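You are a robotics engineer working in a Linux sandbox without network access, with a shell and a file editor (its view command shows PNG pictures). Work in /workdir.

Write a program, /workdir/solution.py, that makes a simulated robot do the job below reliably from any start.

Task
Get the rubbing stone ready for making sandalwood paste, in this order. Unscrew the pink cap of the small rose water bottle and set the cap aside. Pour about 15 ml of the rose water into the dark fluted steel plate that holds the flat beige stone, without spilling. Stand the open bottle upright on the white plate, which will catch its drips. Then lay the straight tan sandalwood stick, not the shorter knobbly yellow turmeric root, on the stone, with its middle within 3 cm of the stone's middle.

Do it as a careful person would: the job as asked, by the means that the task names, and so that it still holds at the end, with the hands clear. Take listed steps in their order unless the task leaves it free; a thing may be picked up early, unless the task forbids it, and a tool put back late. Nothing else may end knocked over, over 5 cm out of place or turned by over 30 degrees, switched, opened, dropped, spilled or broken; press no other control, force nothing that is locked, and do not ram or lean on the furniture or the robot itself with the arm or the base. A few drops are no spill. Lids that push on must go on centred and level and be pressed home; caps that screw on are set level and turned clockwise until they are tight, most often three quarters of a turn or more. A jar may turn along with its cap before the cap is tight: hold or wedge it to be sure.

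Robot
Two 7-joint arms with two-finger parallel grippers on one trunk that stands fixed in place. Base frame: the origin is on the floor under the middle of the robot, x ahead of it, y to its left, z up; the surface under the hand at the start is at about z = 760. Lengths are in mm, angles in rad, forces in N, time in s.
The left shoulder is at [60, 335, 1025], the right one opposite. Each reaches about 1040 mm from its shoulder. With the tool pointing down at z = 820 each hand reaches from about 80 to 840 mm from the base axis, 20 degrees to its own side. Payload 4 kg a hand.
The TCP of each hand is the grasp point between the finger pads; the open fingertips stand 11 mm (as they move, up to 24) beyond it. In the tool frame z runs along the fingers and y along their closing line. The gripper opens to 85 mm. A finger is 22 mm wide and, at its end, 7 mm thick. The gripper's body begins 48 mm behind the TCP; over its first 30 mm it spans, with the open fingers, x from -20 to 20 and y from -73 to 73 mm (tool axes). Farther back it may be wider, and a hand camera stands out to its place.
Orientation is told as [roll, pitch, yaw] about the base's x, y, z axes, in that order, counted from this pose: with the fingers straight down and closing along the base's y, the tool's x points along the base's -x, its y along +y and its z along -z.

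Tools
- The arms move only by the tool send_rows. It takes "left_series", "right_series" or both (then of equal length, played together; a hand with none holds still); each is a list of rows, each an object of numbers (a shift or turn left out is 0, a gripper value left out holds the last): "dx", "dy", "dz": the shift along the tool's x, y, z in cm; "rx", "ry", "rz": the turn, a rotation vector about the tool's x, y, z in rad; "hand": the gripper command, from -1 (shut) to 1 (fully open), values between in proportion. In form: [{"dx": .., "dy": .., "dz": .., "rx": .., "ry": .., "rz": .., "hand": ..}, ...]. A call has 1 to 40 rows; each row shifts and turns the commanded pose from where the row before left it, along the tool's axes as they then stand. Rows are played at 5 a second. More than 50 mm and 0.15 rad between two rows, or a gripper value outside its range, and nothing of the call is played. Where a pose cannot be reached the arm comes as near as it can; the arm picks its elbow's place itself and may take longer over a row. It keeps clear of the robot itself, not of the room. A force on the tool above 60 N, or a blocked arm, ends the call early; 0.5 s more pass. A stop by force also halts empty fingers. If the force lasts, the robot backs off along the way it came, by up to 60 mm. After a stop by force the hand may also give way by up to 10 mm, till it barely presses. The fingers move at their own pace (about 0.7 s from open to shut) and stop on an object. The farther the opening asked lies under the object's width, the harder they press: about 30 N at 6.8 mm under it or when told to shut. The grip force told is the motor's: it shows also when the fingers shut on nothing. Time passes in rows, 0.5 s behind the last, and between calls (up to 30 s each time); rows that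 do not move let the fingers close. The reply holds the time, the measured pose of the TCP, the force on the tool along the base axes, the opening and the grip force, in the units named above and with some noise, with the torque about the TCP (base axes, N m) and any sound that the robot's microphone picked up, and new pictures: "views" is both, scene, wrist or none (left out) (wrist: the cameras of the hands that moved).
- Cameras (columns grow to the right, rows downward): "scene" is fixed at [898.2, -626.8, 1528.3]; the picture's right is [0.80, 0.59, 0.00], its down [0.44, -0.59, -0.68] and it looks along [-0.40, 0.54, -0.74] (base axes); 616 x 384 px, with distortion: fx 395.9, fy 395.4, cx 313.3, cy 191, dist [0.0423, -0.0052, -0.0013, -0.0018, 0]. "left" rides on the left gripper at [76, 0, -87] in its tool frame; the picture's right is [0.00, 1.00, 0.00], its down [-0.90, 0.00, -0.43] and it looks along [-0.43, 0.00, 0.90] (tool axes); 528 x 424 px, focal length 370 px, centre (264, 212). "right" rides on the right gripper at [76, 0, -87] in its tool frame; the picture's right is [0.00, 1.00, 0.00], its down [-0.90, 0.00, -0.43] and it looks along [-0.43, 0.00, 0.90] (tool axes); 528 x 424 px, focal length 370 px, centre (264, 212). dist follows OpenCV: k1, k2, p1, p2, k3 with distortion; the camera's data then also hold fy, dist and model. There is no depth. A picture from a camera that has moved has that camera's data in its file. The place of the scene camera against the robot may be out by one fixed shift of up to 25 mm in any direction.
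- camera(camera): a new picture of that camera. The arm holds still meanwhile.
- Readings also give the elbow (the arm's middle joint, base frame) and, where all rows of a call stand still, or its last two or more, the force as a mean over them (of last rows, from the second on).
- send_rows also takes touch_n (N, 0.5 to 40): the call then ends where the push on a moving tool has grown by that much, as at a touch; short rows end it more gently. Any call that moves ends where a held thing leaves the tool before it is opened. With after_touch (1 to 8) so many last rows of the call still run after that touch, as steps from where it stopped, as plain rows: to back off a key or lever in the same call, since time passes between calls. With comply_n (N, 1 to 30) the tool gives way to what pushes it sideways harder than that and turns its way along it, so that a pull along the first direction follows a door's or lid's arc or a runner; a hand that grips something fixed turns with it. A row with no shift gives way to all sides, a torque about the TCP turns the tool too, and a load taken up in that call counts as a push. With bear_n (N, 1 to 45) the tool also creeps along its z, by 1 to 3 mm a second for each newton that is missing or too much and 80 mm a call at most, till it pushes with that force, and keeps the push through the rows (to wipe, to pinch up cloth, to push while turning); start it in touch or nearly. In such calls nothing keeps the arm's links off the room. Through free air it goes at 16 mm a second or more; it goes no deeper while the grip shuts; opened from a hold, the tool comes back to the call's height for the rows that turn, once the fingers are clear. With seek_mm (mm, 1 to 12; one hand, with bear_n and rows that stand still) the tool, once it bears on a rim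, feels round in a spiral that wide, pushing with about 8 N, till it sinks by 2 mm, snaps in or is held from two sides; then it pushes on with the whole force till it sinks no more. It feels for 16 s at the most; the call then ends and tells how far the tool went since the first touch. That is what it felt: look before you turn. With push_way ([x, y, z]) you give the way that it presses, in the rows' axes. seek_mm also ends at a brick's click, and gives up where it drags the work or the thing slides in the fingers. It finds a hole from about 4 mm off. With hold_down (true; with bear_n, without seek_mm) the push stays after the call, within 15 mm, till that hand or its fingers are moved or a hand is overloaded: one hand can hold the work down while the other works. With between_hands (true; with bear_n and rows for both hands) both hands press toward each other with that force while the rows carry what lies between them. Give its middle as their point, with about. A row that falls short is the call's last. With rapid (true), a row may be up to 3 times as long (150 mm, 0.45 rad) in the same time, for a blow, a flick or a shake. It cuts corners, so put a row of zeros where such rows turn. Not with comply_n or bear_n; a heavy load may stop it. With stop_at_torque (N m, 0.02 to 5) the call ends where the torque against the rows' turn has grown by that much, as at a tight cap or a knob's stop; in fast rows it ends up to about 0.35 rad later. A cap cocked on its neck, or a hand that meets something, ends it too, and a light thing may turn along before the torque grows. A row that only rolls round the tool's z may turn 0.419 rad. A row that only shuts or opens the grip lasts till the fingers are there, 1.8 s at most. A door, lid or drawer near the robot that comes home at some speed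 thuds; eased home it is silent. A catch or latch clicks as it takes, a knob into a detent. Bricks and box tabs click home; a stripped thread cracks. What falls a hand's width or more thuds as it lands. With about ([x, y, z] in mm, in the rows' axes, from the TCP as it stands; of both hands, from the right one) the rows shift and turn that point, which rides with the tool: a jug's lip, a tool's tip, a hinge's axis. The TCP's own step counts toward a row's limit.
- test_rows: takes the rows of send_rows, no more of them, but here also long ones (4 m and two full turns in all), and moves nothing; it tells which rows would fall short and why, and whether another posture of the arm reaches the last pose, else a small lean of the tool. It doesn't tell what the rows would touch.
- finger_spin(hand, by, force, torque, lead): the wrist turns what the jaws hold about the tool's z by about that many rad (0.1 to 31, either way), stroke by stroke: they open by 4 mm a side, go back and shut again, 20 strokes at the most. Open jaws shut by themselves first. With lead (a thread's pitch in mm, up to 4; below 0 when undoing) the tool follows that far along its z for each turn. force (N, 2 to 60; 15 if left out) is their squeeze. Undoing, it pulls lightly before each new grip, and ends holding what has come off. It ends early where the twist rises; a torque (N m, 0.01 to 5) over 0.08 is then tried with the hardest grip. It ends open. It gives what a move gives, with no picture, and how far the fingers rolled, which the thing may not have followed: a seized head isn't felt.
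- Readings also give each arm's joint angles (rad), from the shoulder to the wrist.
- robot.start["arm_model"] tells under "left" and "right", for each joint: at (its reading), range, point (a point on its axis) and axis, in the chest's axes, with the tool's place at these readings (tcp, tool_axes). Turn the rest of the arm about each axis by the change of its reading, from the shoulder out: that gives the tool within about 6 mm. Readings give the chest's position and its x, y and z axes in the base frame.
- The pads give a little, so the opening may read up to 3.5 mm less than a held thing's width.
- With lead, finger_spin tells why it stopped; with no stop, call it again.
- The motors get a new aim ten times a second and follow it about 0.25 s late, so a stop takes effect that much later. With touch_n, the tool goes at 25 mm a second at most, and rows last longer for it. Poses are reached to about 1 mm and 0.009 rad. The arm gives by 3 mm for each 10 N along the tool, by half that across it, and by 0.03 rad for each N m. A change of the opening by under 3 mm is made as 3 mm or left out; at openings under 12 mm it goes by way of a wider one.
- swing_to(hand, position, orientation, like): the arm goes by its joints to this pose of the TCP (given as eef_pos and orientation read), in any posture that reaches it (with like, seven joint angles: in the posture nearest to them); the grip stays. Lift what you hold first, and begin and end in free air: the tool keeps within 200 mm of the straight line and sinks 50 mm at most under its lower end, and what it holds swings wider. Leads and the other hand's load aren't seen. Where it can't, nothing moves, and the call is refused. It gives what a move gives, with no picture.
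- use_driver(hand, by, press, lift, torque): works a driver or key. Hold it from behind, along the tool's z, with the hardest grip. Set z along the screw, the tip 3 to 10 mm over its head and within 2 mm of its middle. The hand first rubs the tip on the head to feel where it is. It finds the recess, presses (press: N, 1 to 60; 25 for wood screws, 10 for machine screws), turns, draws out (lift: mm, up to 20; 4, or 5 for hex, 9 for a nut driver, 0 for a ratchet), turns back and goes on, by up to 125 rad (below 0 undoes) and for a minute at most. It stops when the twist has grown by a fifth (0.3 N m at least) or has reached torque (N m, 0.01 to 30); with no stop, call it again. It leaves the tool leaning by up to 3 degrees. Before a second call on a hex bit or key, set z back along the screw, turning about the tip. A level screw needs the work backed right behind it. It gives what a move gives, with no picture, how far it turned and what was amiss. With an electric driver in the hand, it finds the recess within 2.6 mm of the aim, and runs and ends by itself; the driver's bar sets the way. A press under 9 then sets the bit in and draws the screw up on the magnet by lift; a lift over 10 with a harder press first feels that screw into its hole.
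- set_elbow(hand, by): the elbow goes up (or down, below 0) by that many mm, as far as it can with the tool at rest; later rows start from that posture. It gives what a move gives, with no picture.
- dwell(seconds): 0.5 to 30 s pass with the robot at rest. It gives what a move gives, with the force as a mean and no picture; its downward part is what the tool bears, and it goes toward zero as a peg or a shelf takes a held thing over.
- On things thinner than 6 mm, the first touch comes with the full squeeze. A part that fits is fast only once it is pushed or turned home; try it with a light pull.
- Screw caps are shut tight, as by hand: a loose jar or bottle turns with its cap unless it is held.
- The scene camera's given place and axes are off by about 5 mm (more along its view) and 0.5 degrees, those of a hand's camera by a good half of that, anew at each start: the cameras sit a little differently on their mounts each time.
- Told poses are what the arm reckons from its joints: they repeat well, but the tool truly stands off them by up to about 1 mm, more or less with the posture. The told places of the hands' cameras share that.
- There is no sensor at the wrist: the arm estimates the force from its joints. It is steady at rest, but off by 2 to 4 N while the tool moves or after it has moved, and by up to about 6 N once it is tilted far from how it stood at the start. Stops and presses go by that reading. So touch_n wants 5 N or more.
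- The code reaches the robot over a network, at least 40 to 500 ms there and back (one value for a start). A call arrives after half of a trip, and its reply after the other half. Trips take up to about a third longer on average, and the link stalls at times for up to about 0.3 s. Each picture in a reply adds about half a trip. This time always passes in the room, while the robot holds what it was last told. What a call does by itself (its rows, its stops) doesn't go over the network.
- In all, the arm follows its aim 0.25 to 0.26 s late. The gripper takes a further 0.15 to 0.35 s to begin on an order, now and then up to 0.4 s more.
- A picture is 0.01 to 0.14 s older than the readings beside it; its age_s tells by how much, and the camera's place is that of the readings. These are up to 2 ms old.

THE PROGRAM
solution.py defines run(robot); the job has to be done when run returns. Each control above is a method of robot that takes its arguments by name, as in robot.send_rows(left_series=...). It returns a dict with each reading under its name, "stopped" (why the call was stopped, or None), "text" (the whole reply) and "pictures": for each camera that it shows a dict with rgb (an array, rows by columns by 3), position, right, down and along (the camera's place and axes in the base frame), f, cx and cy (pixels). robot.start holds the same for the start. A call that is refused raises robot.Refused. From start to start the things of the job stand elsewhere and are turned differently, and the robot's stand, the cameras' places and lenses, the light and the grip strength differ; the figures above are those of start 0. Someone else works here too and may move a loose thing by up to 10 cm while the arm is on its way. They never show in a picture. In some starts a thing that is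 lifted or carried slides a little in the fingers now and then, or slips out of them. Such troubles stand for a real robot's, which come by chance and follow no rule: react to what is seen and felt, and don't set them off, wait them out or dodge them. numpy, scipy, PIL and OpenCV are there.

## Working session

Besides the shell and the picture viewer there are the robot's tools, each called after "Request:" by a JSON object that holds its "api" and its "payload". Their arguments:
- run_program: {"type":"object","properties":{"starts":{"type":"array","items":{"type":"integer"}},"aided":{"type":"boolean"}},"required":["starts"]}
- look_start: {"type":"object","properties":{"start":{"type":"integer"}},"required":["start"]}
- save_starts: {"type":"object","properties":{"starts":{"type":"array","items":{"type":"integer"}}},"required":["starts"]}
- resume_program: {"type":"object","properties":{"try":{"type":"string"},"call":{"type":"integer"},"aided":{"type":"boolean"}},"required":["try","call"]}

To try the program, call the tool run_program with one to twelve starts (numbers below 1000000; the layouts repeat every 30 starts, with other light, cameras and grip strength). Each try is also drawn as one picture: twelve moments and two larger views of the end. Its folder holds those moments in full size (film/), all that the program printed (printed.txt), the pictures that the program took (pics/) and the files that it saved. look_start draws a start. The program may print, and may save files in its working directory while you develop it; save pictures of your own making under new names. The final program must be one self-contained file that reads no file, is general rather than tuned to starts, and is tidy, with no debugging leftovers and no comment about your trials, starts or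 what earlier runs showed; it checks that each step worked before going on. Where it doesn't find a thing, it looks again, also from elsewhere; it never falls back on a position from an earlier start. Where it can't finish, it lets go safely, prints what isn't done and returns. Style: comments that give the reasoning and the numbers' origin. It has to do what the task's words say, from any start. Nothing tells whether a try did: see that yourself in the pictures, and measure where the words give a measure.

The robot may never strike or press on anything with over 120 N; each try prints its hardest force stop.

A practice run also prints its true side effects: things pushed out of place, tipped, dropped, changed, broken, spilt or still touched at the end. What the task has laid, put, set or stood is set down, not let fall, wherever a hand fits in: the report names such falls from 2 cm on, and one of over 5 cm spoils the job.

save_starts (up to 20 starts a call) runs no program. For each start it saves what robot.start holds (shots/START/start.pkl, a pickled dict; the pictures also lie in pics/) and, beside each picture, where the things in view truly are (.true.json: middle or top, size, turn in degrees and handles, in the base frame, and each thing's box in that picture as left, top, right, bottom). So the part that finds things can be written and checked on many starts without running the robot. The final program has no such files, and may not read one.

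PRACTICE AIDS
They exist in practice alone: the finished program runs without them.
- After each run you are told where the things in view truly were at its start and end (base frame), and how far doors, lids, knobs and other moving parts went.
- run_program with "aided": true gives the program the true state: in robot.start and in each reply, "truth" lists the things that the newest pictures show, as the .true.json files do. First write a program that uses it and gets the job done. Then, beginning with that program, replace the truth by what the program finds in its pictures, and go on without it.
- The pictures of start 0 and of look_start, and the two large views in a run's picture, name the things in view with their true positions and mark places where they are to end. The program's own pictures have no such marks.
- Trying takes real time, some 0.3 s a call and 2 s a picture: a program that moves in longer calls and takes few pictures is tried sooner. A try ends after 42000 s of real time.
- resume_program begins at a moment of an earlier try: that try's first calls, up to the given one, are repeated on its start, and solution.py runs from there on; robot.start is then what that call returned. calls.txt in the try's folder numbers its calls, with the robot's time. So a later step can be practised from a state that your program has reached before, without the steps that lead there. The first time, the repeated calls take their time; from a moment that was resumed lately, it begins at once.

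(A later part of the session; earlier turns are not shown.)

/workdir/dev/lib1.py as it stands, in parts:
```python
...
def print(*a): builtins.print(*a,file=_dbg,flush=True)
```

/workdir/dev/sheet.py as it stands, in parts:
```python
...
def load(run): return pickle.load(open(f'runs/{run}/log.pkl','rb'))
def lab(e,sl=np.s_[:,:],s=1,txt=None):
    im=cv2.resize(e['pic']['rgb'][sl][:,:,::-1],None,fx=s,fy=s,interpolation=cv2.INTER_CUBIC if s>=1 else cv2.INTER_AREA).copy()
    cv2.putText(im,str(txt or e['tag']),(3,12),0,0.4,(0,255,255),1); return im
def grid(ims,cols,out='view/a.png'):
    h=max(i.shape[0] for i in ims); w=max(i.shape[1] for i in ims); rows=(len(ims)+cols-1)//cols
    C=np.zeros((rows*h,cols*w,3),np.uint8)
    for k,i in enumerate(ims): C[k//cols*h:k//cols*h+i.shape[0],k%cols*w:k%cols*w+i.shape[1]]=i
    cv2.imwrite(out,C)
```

View /workdir/view/a.png

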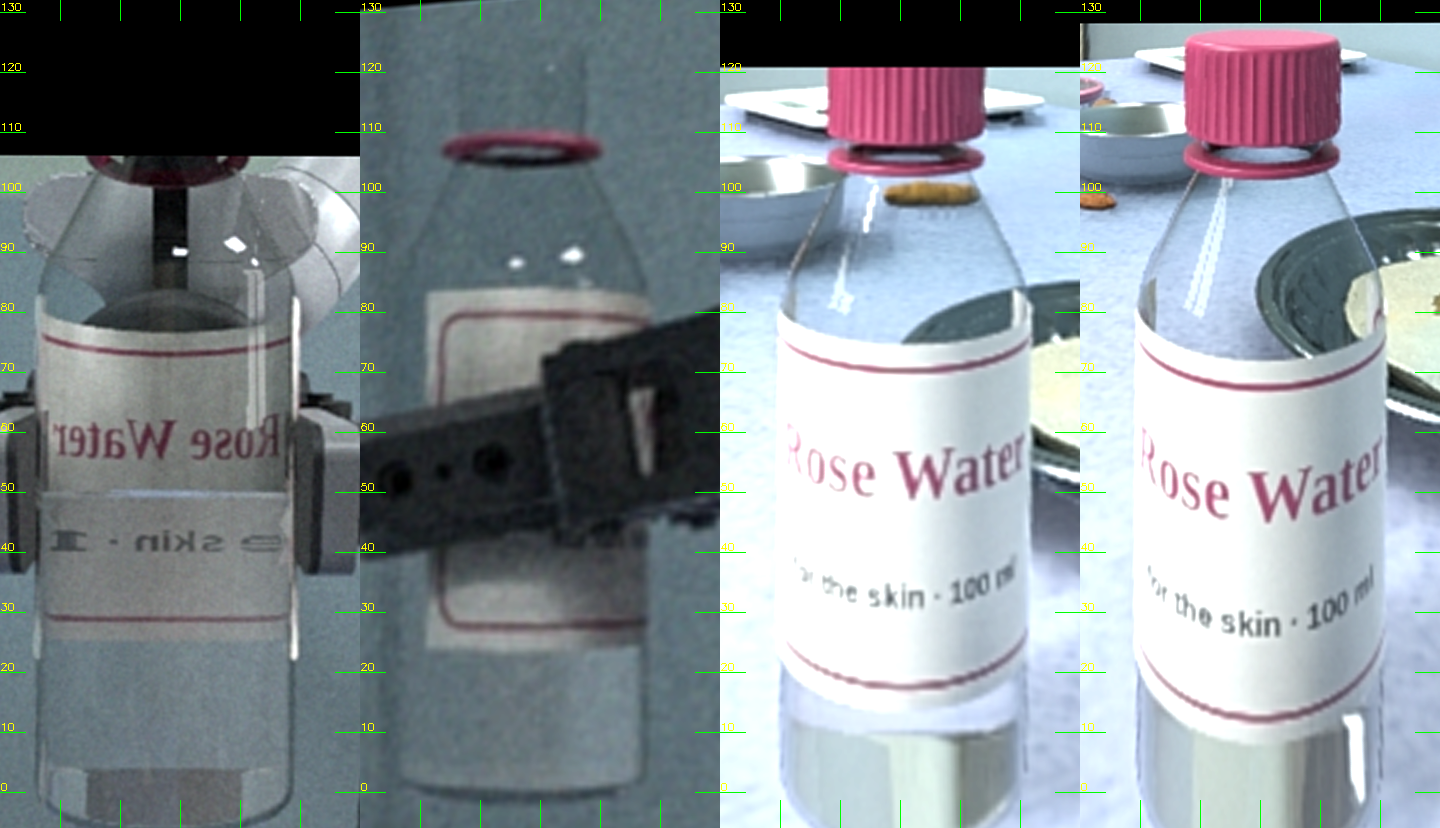

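```bash
cd /workdir; ls; ls dev runs; cat dev/kin.py; cat dev/lib1.py
```

```text
dev
pics
runs
shots
solution.py
start0
view
dev:
e1.py
e2.py
e3.py
e4.py
e5.py
e6.py
kin.py
lib0.py
lib1.py
mont.py
sheet.py
t1.py

runs:
002_start0
003_start0
004_start0
005_start0
006_start0
007_start0
008_start0
009_start0
010_start2
011_start1
011_start10
011_start11
011_start3
011_start5
011_start6
011_start7
011_start9
import numpy as np, pickle
from scipy.spatial.transform import Rotation as Rot
R0=np.diag([-1.,1,-1])
def unit(v): v=np.asarray(v,float); return v/np.linalg.norm(v)
def rot(axis,a): return Rot.from_rotvec(unit(axis)*a).as_matrix()
def side_R(az,dip):
    z=np.array([np.cos(az)*np.cos(dip),np.sin(az)*np.cos(dip),-np.sin(dip)])
    x=np.array([np.cos(az)*np.sin(dip),np.sin(az)*np.sin(dip),np.cos(dip)])
    return np.column_stack([x,np.cross(z,x),z])
def down_R(yaw): return rot([0,0,1],yaw)@R0
class Model:
    def __init__(s,start,hand):
        m=start['arm_model'][hand]; c=np.array(start['chest position']); A=np.array(start['chest axes']).T
        s.at=np.array(m['at']); s.rng=np.array(m['range']); s.pt=np.array(m['point'])@A.T+c; s.ax=np.array(m['axis'])@A.T
        s.ax/=np.linalg.norm(s.ax,axis=1)[:,None]
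        s.tcp=A@np.array(m['tcp'])+c; s.R=Rot.from_matrix(A@np.array(m['tool_axes']).T).as_matrix()
    def fk(s,q):
        R=np.eye(3); t=np.zeros(3); pts=[];axs=[]
        Rs=Rot.from_rotvec(s.ax*(np.asarray(q)-s.at)[:,None]).as_matrix()
        for i in range(7):
            pts.append(R@s.pt[i]+t); axs.append(R@s.ax[i])
            t=t+R@(s.pt[i]-Rs[i]@s.pt[i]); R=R@Rs[i]
        return R@s.tcp+t,R@s.R,np.array(pts),np.array(axs)
    def ik(s,p,R,q,n=60,margin=0.05,ref=None):
        q=np.array(q,float)
        for i in range(n):
            pp,RR,pts,axs=s.fk(q)
            e=np.r_[(p-pp)/300,Rot.from_matrix(R@RR.T).as_rotvec()]
            if np.linalg.norm(e)<1e-3 and (ref is None or i>20): break
            J=np.vstack([np.cross(axs,pp-pts).T/300,axs.T])
            Ji=J.T@np.linalg.inv(J@J.T+1e-3*np.eye(6))
            d=Ji@e
            if ref is not None and i<20: d+=(np.eye(7)-Ji@J)@(ref-q)*0.3
            d*=min(1,0.4/np.abs(d).max())
            q=np.clip(q+d,s.rng[:,0]+margin,s.rng[:,1]-margin)
        return q,np.linalg.norm(e)
import numpy as np, cv2, pickle
from scipy.spatial.transform import Rotation as Rot
np.set_printoptions(precision=2,suppress=True,linewidth=160)
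R0=np.diag([-1.,1,-1]); UP=np.array([0,0,1.]); rad=np.radians
def unit(v): v=np.asarray(v,float); return v/np.linalg.norm(v)
def rot(axis,a): return Rot.from_rotvec(unit(axis)*a).as_matrix()
def heading(a): return np.array([np.cos(a),np.sin(a),0])
def aim(az,dip):
    z=heading(az)*np.cos(dip)-UP*np.sin(dip); x=heading(az)*np.sin(dip)+UP*np.cos(dip)
    return np.column_stack([x,np.cross(z,x),z])
def to_R(o): return Rot.from_euler('xyz',o).as_matrix()@R0
def to_o(R): return [float(a) for a in Rot.from_matrix(R@R0.T).as_euler('xyz')]
CAM=np.array([76.,0,-87]); CAM_TILT=np.arcsin(0.43)
def cam_pose(eye,az,dip):
    R=aim(az,dip-CAM_TILT); return np.asarray(eye,float)-R@CAM,R
LOG=[]
class Arm:
    def __init__(s,robot,name):
        s.robot=robot; s.name=name; s.read(robot.start)
    def read(s,r,sync=True):
        n=s.name; s.r=r
        s.mp=np.array(r[n+'_eef_pos']); s.mR=to_R(r[n+'_orientation']); s.q=np.array(r[n+'_joint angles'])
        s.width=r[n+'_grip_width']; s.F=np.array(r[n+'_ft_force']); s.gf=r[n+'_grip_force']
        if sync: s.p=s.mp.copy(); s.R=s.mR.copy()
    def rows(s,poses,hand=None):
        out=[]; p,R=s.p,s.R
        for pp,RR in poses:
            d=R.T@(pp-p)/10; w=Rot.from_matrix(R.T@RR).as_rotvec()
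            row=dict(dx=d[0],dy=d[1],dz=d[2],rx=w[0],ry=w[1],rz=w[2])
            if hand is not None: row['hand']=hand
            out.append({k:float(v) for k,v in row.items()}); p,R=pp,RR
        return out
    def play(s,poses,hand=None,tag='',sync=True,**kw):
        for i in range(0,len(poses),40):
            ch=poses[i:i+40]
            r=s.robot.send_rows(**{s.name+'_series':s.rows(ch,hand)},**kw)
            s.p,s.R=ch[-1]; goal=s.p; gR=s.R; s.read(r,sync or bool(r['stopped']))
            extra=[l for l in r['text'].split('\n') if not l.startswith(('left_','right_','chest','time')) and 'joints allow' not in l]
            if tag or r['stopped'] or np.linalg.norm(s.mp-goal)>3 or extra: print(tag,s.name,'t',r['time'],'p',s.mp,'err',s.mp-goal,np.round(np.degrees(Rot.from_matrix(s.mR@gR.T).magnitude()),1),'F',s.F,'w',s.width,s.gf,'q',s.q,r['stopped'],extra)
            if r['stopped']: break
        return r
    def line(s,p,R=None,step=35,astep=0.12,ease=False):
        R=s.R if R is None else R; p=np.asarray(p,float)
        w=Rot.from_matrix(R@s.R.T).as_rotvec()
        n=max(np.linalg.norm(p-s.p)/step,np.linalg.norm(w)/astep)
        n=max(1,int(np.ceil(n*(1.57 if ease else 1))))
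        S=np.arange(1,n+1)/n
        if ease: S=(1-np.cos(np.pi*S))/2
        return [(s.p+(p-s.p)*k,Rot.from_rotvec(w*k).as_matrix()@s.R) for k in S]
    def go(s,p,R=None,step=35,astep=0.12,hand=None,still=0,ease=False,**kw):
        L=s.line(p,R,step,astep,ease); L+=[L[-1]]*still
        return s.play(L,hand,**kw)
    def grip(s,mm,**kw): return s.play([(s.p,s.R)],mm/42.5-1,**kw)
    def swing(s,p,R,like=None):
        k={} if like is None else dict(like=[float(a) for a in like])
        r=s.robot.swing_to(hand=s.name,position=[float(a) for a in p],orientation=to_o(R),**k)
        s.read(r); print('swing',s.name,'t',r['time'],'err',s.mp-p,'q',s.q,r['stopped'])
        return r
    def shot(s,tag=None,**kw):
        r=s.robot.camera(camera=s.name); pic=r['pictures'][s.name]
        LOG.append(dict(tag=tag,hand=s.name,pic=pic,p=s.mp,R=s.mR,w=s.width,truth=r.get('truth'),**kw)); s.truth=r.get('truth')
        return pic
def truth(T,name,size=None):
    return [t for t in T if t['name']==name and 'centre' in t and (size is None or t['size'][0]==size)][0]
import builtins
_dbg=open('dbg.txt','w')
def print(*a): builtins.print(*a,file=_dbg,flush=True)
```

```bash
cd /workdir; cat dev/e6.py; cat dev/sheet.py; cat shots/0/pics/*scene*.true.json | head -c 3500
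```

```text
def job(robot):
    L=Arm(robot,'left'); H=Arm(robot,'right')
    for A,sy in ((L,1),(H,-1)):
        A.go([450,230*sy,1120],R0); A.go(A.p,aim(rad(100),rad(90)),astep=0.14)
        A.go(*cam_pose([500,210*sy,1270],0,rad(90)),still=1); A.shot('near')
        A.go(*cam_pose([660,190*sy,1230],0,rad(75)),still=1,tag='far'); A.shot('far')
        A.go([420,330*sy,1100],aim(0,rad(70)),tag='park')
    T=lambda name,size=None:np.array(truth(H.shot('scene?') and H.truth,name,size)['centre'])
    tr=lambda A,name,size=None:np.array(truth(A.truth,name,size)['centre'])
    b=tr(H,'rose water bottle'); dip=rad(14)
    az=rad(np.clip(np.degrees(np.arctan2(b[1]+335,b[0]-60))+25+max(0,560-np.hypot(b[1]+335,b[0]-60))*0.25,30,110))
    R=aim(az,dip); a=heading(az)
    H.swing([450,-200,1050],aim(rad(75),rad(25)),[0,0.7,0,1.9,1.3,-1.2,-0.4])
    for k in range(3):
        H.go(np.r_[b[:2],990]-a*150,aim(az,rad(25)),still=1,tag='pre0'); H.shot('bottle0')
        b=tr(H,'rose water bottle')
        H.go(np.r_[b[:2],880]-a*100,R,still=1,tag='pre1'); H.shot('bottle1')
        b2=tr(H,'rose water bottle')
        if np.linalg.norm(b2-b)<2: break
        print('BOTTLE MOVED',b,b2); b=b2; H.go(H.p+UP*120)
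    g=np.r_[b[:2],824]-R[:,2]*3
    H.go(g-a*45+UP*12,R,step=20); H.go(g,R,step=12,still=1); H.shot('bottle2')
    print('moved',tr(H,'rose water bottle')-b)
    H.grip(0,tag='grip',sync=False); H.shot('held')
    b=tr(H,'rose water bottle'); hold=H.R.T@(np.r_[b[:2],883]-H.p); axis=H.R.T@UP
    yaw=az-rad(45)
    L.go([b[0],b[1],1040],aim(yaw,rad(90)))
    for y in (yaw+rad(90),yaw-rad(90)):
        L.go([b[0],b[1],985],aim(y,rad(90)),hand=0.3,still=1,astep=0.14,tag='capview'); L.shot('capview')
    L.go([b[0],b[1],950],aim(yaw,rad(90)),hand=0,astep=0.14); L.go([b[0],b[1],895],step=12,tag='capdown'); 
    L.grip(0,tag='capgrip'); H.shot('capgrip')
    r=robot.finger_spin(hand='left',by=-20,force=40,torque=1.5,lead=-3); L.read(r); print(r['text'].split('\n')[-3:],L.p,L.F,L.width)
    L.go(L.p+UP*45,step=12,tag='lift'); H.shot('open'); L.shot('capheld')
    spot=np.array([450,400,0.])
    L.go(spot+UP*900,aim(0,rad(90)),step=25); L.go(spot+UP*800,step=25); L.go(spot+UP*782,step=4,touch_n=5,tag='capset')
    L.grip(50); L.go(spot+UP*900); L.shot('capaside'); L.go([400,420,1050],hand=1)
    # level views
    def tilted(mouth,azp,psi,t):
        R=rot(heading(azp+np.pi/2),t)@aim(azp+psi,dip); return np.asarray(mouth)-R@hold,R
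    f=tr(L,'fluted steel plate'); w=tr(L,'side plate')
    H.go(H.p+UP*50,step=10,ease=True,tag='lift'); H.shot('lifted')
    station=np.array([f[0]-215,f[1]-20,925]); azs=rad(70)
    def level(tag):
        for t in (0,25,40,55):
            H.go(*tilted(station,azs,0,rad(t)),step=25,astep=0.07,ease=True,still=6,tag='lev' if t==55 else ''); H.shot(('level',tag,t))
    level(0)
    azp=np.arctan2(f[1]+335,f[0]-60)+rad(15-90)
    def P(t): return tilted(np.r_[f[:2],838+90*max(0,1-t/80)]+heading(azp)*10+[0,-5,0],azp,rad(70),rad(t))
    H.go(*P(50),step=20,astep=0.07,ease=True,tag='over'); H.shot('over')
    H.play([P(t) for t in np.linspace(50,70,8)],tag='70')
    for t in (72,76,80,84):
        H.play([P(x) for x in np.linspace(t-4 if t>72 else 70,t,12)]+[P(t)]*5,tag=str(t)); H.shot(('pour',t))
    H.play([P(t) for t in np.linspace(84,50,14)])
    level(1)
    H.go(*tilted(station,azs,0,0),step=25,astep=0.07,ease=True)
    azw=rad(np.clip(np.degrees(np.arctan2(w[1]+335,w[0]-60))+30+max(0,560-np.hypot(w[1]+335,w[0]-60))*0.2,30,110))
    H.go(*tilted(np.r_[w[:2],990]-heading(azw)*110,azw,0,rad(15)),step=25,astep=0.07,ease=True,still=1,tag='white0'); H.shot('white0')
    w2=tr(H,'side plate'); print('white moved',w2-w); w=w2
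    H.go(*tilted(np.r_[w[:2],915],azw,0,0),step=20,astep=0.07,ease=True,still=1,tag='white1'); H.shot('white1')
    print('white moved',tr(H,'side plate')-w)
    H.go(*tilted(np.r_[w[:2],880],azw,0,0),step=3,touch_n=5,tag='set'); H.shot('set')
    H.grip(85); H.shot('released')
    H.go(H.p-heading(azw)*60+UP*20,step=15); H.go(H.p-heading(azw)*30+UP*60,still=1); H.shot('stands'); H.go(H.p+UP*130)
    H.go([400,-380,1080],aim(rad(75),rad(25)))
    s=tr(H,'sandalwood stick')
    L.go(*cam_pose([min(s[0]-40,760),s[1]+30,1060],0,rad(70)),still=1,tag='stick0'); L.shot('stick0')
    print('stick moved',tr(L,'sandalwood stick')-s)
    L.go(*cam_pose([f[0]-60,f[1],1060],0,rad(75)),still=1,tag='stone'); L.shot('stone')
def run(robot):
    try: job(robot)
    finally: pickle.dump(LOG,open('log.pkl','wb'))
import pickle,cv2,numpy as np
def load(run): return pickle.load(open(f'runs/{run}/log.pkl','rb'))
def lab(e,sl=np.s_[:,:],s=1,txt=None):
    im=cv2.resize(e['pic']['rgb'][sl][:,:,::-1],None,fx=s,fy=s,interpolation=cv2.INTER_CUBIC if s>=1 else cv2.INTER_AREA).copy()
    cv2.putText(im,str(txt or e['tag']),(3,12),0,0.4,(0,255,255),1); return im
def grid(ims,cols,out='view/a.png'):
    h=max(i.shape[0] for i in ims); w=max(i.shape[1] for i in ims); rows=(len(ims)+cols-1)//cols
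    C=np.zeros((rows*h,cols*w,3),np.uint8)
    for k,i in enumerate(ims): C[k//cols*h:k//cols*h+i.shape[0],k%cols*w:k%cols*w+i.shape[1]]=i
    cv2.imwrite(out,C)
{"time_s": 0.0, "things": [{"name": "rose water bottle", "centre": [626.0, 113.0, 821.0], "size": [42.0, 42.0, 123.0], "yaw": -29.0, "tilt": 0, "foot_top_z": [760.0, 883.0], "box": [385, 151, 405, 186]}, {"name": "fluted steel plate", "centre": [775.0, 199.0, 771.0], "size": [181.0, 181.0, 22.0], "yaw": -90.0, "tilt": 0, "foot_top_z": [760.0, 782.0], "box": [424, 159, 494, 209]}, {"name": "side plate", "centre": [523.0, -346.0, 770.0], "size": [200.0, 197.0, 20.0], "yaw": 84.0, "tilt": 0, "foot_top_z": [760.0, 780.0], "box": [201, 238, 294, 319]}, {"name": "sandalwood stick", "centre": [845.0, 17.0, 768.0], "size": [85.0, 19.0, 17.0], "yaw": 0.0, "tilt": 0, "foot_top_z": [760.0, 777.0], "box": [436, 231, 473, 255]}, {"name": "rubbing stone", "top": [768.0, 191.0, 775.0], "size": [80.0, 80.0], "yaw": -90.0}, {"name": "lid", "centre": [626.0, 113.0, 878.0], "size": [27.0, 27.0, 16.0], "yaw": -29.0, "tilt": 0, "foot_top_z": [870.0, 886.0], "box": [394, 144, 405, 155]}, {"name": "face-pack spatula", "centre": [745.0, -136.0, 764.0], "size": [126.0, 23.0, 8.0], "yaw": 7.0, "tilt": 0, "foot_top_z": [760.0, 768.0], "box": [359, 252, 412, 282]}, {"name": "small steel bowl", "centre": [745.0, -55.0, 775.0], "size": [80.0, 80.0, 31.0], "yaw": -90.0, "tilt": 0, "foot_top_z": [760.0, 791.0], "box": [386, 222, 420, 255]}, {"name": "teaspoon", "centre": [755.0, -185.0, 767.0], "size": [140.0, 29.0, 14.0], "yaw": -4.0, "tilt": 0, "foot_top_z": [760.0, 774.0], "handles": [[736.0, -184.0, 767.0]], "box": [351, 265, 405, 303]}, {"name": "lid", "centre": [800.0, -270.0, 800.0], "size": [44.0, 44.0, 12.0], "yaw": -90.0, "tilt": 0,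 "foot_top_z": [794.0, 806.0], "box": [365, 305, 388, 330]}, {"name": "little glass jar", "centre": [800.0, -270.0, 781.0], "size": [52.0, 52.0, 43.0], "yaw": -90.0, "tilt": 0, "foot_top_z": [760.0, 803.0], "box": [362, 315, 388, 338]}, {"name": "right table drawer", "centre": [577.0, -115.0, 645.0], "handles": [[385.0, -115.0, 663.0]], "moves": "slides", "axis": [-1.0, 0.0, 0.0], "now": 0.0, "shut_open": [0.0, 300.0]}, {"name": "sponge", "centre": [760.0, -430.0, 776.0], "corners": [[811.0, -413.0, 763.0], [724.0, -390.0, 763.0], [709.0, -447.0, 763.0], [795.0, -471.0, 789.0]], "top_z": 792.0, "box": [282, 344, 340, 385]}]}
```

View /workdir/start0/pics/000_scene.png

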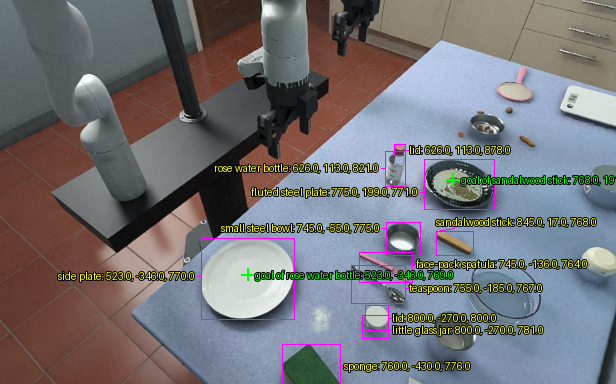

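```bash
cd /workdir; cat > dev/v1.py <<'E'
import sys; sys.path.insert(0,'dev')
from sheet import *
L=load('011_start3')
print([ (e['tag'],e['hand'][0]) for e in L])
ims=[lab(e,s=0.6) for e in L if e['tag']!='scene?']
grid(ims[:36],6)
E
python3 dev/v1.py
```

```text
[('near', 'l'), ('far', 'l'), ('near', 'r'), ('far', 'r'), ('bottle0', 'r'), ('bottle1', 'r'), ('bottle2', 'r'), ('held', 'r'), ('capview', 'l'), ('capview', 'l'), ('capgrip', 'r'), ('open', 'r'), ('capheld', 'l'), ('capaside', 'l'), ('lifted', 'r'), (('level', 0, 0), 'r'), (('level', 0, 25), 'r'), (('level', 0, 40), 'r'), (('level', 0, 55), 'r'), ('over', 'r'), (('pour', 72), 'r'), (('pour', 76), 'r'), (('pour', 80), 'r'), (('pour', 84), 'r'), (('level', 1, 0), 'r'), (('level', 1, 25), 'r'), (('level', 1, 40), 'r'), (('level', 1, 55), 'r'), ('white0', 'r'), ('white1', 'r'), ('set', 'r'), ('released', 'r'), ('stands', 'r'), ('stick0', 'l'), ('stone', 'l')]
```

View /workdir/view/a.png

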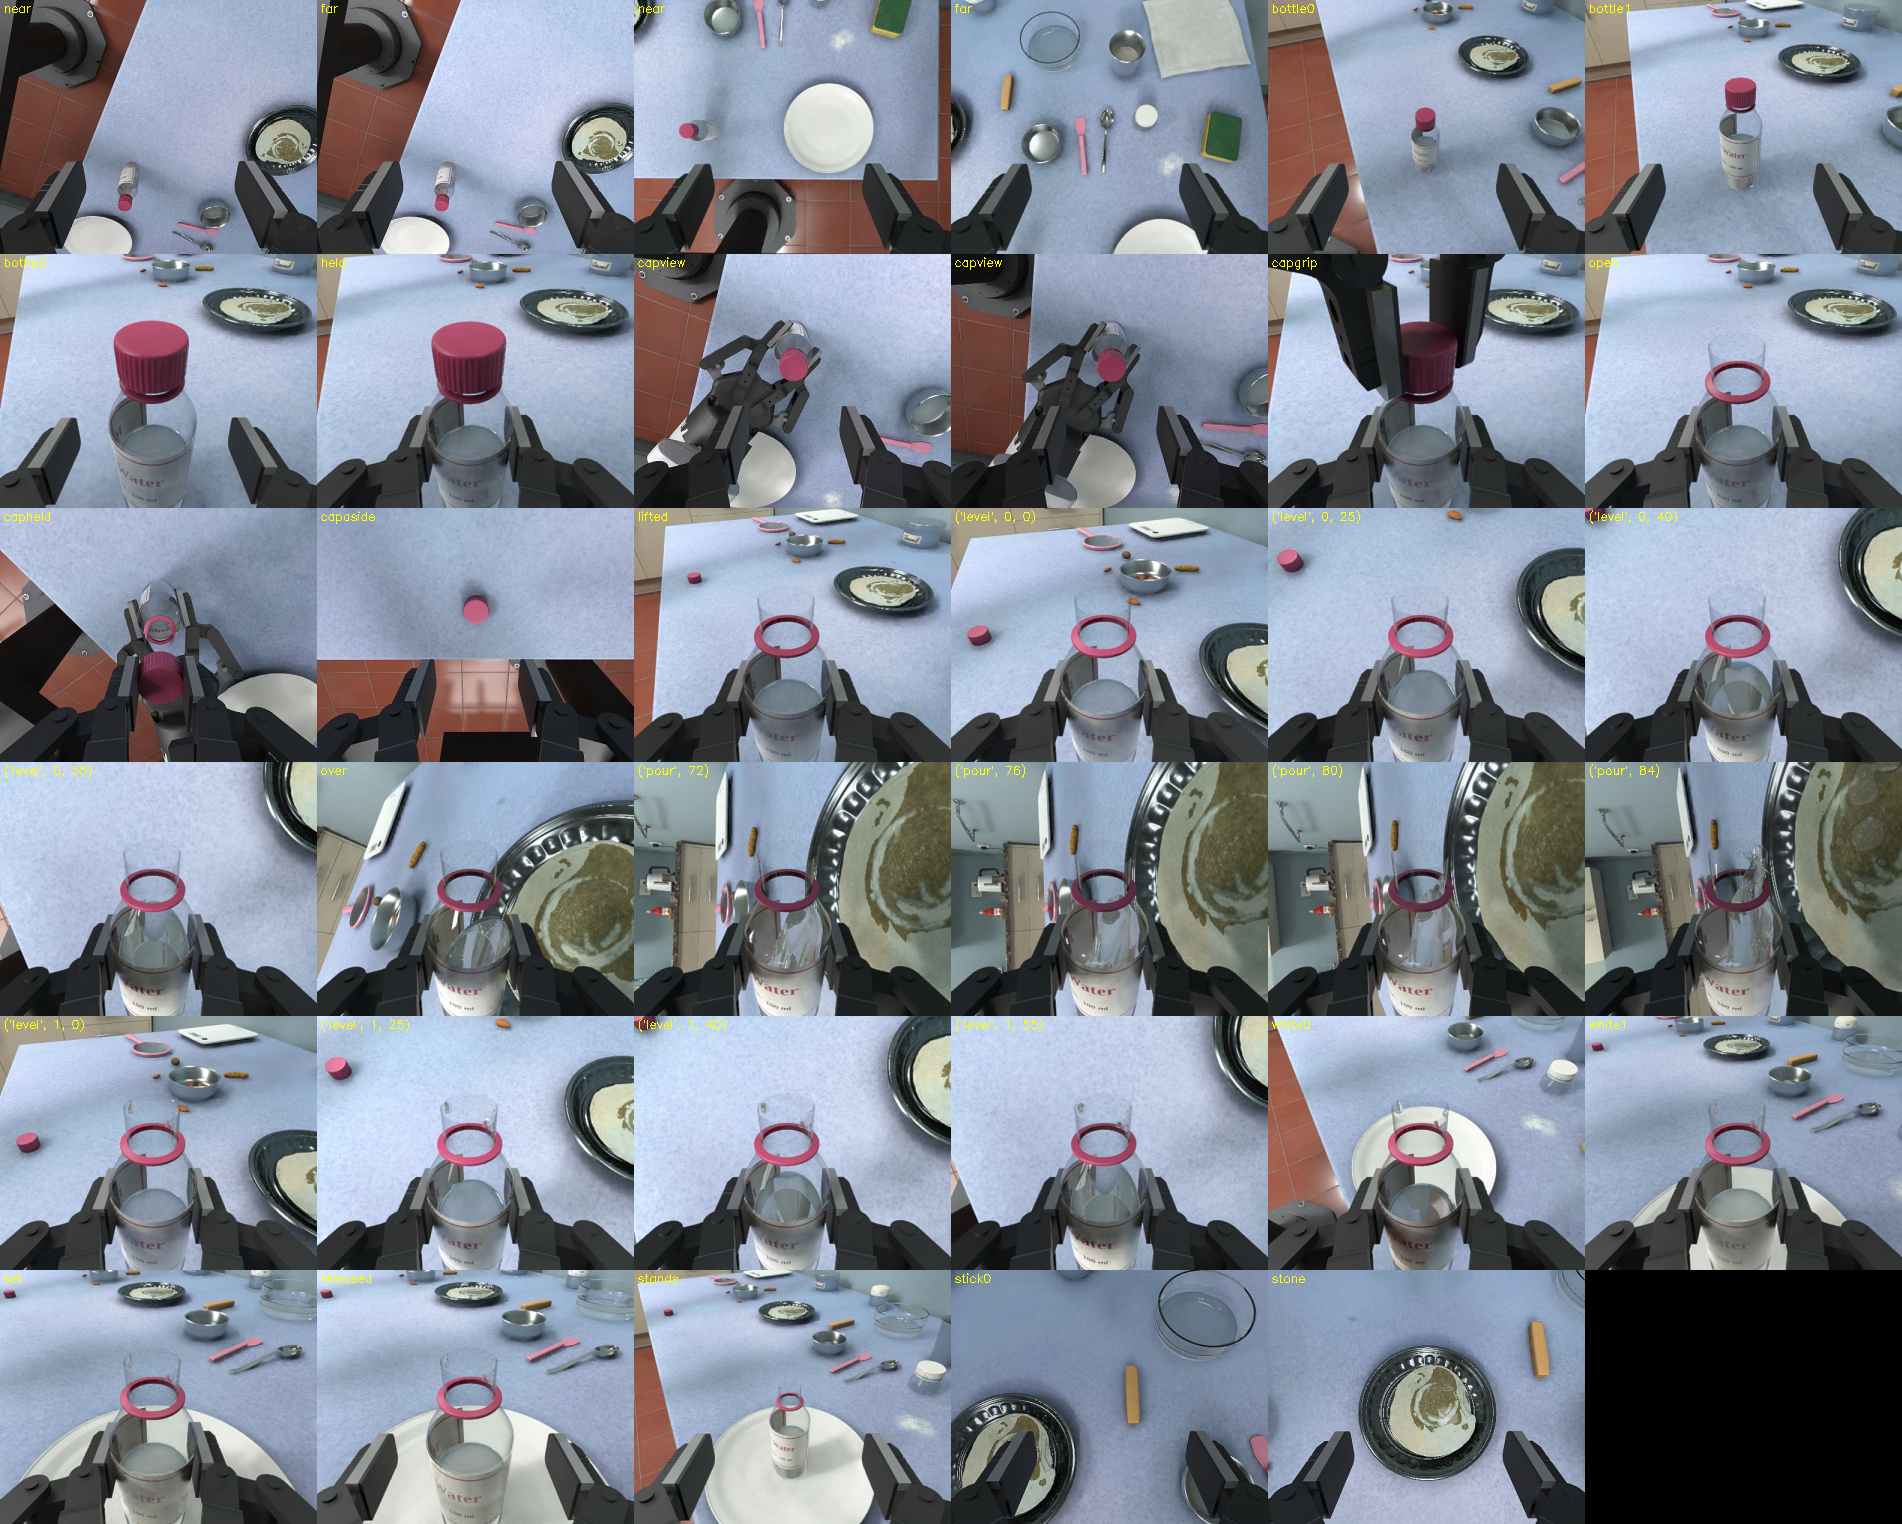

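```bash
cd /workdir; cat > dev/v1.py <<'E'
import sys; sys.path.insert(0,'dev')
from sheet import *
ims=[]
for run in ['011_start1','011_start3','011_start11']:
    L=load(run)
    for tag in ['open',('level',0,0),('level',0,25),('level',1,0),('level',1,25)]:
        e=[e for e in L if e['tag']==tag][0]
        ims.append(lab(e,np.s_[120:424,160:350],2,txt=run[4:]+str(tag)))
grid(ims,5)
E
python3 dev/v1.py
```

```text
(no output)
```

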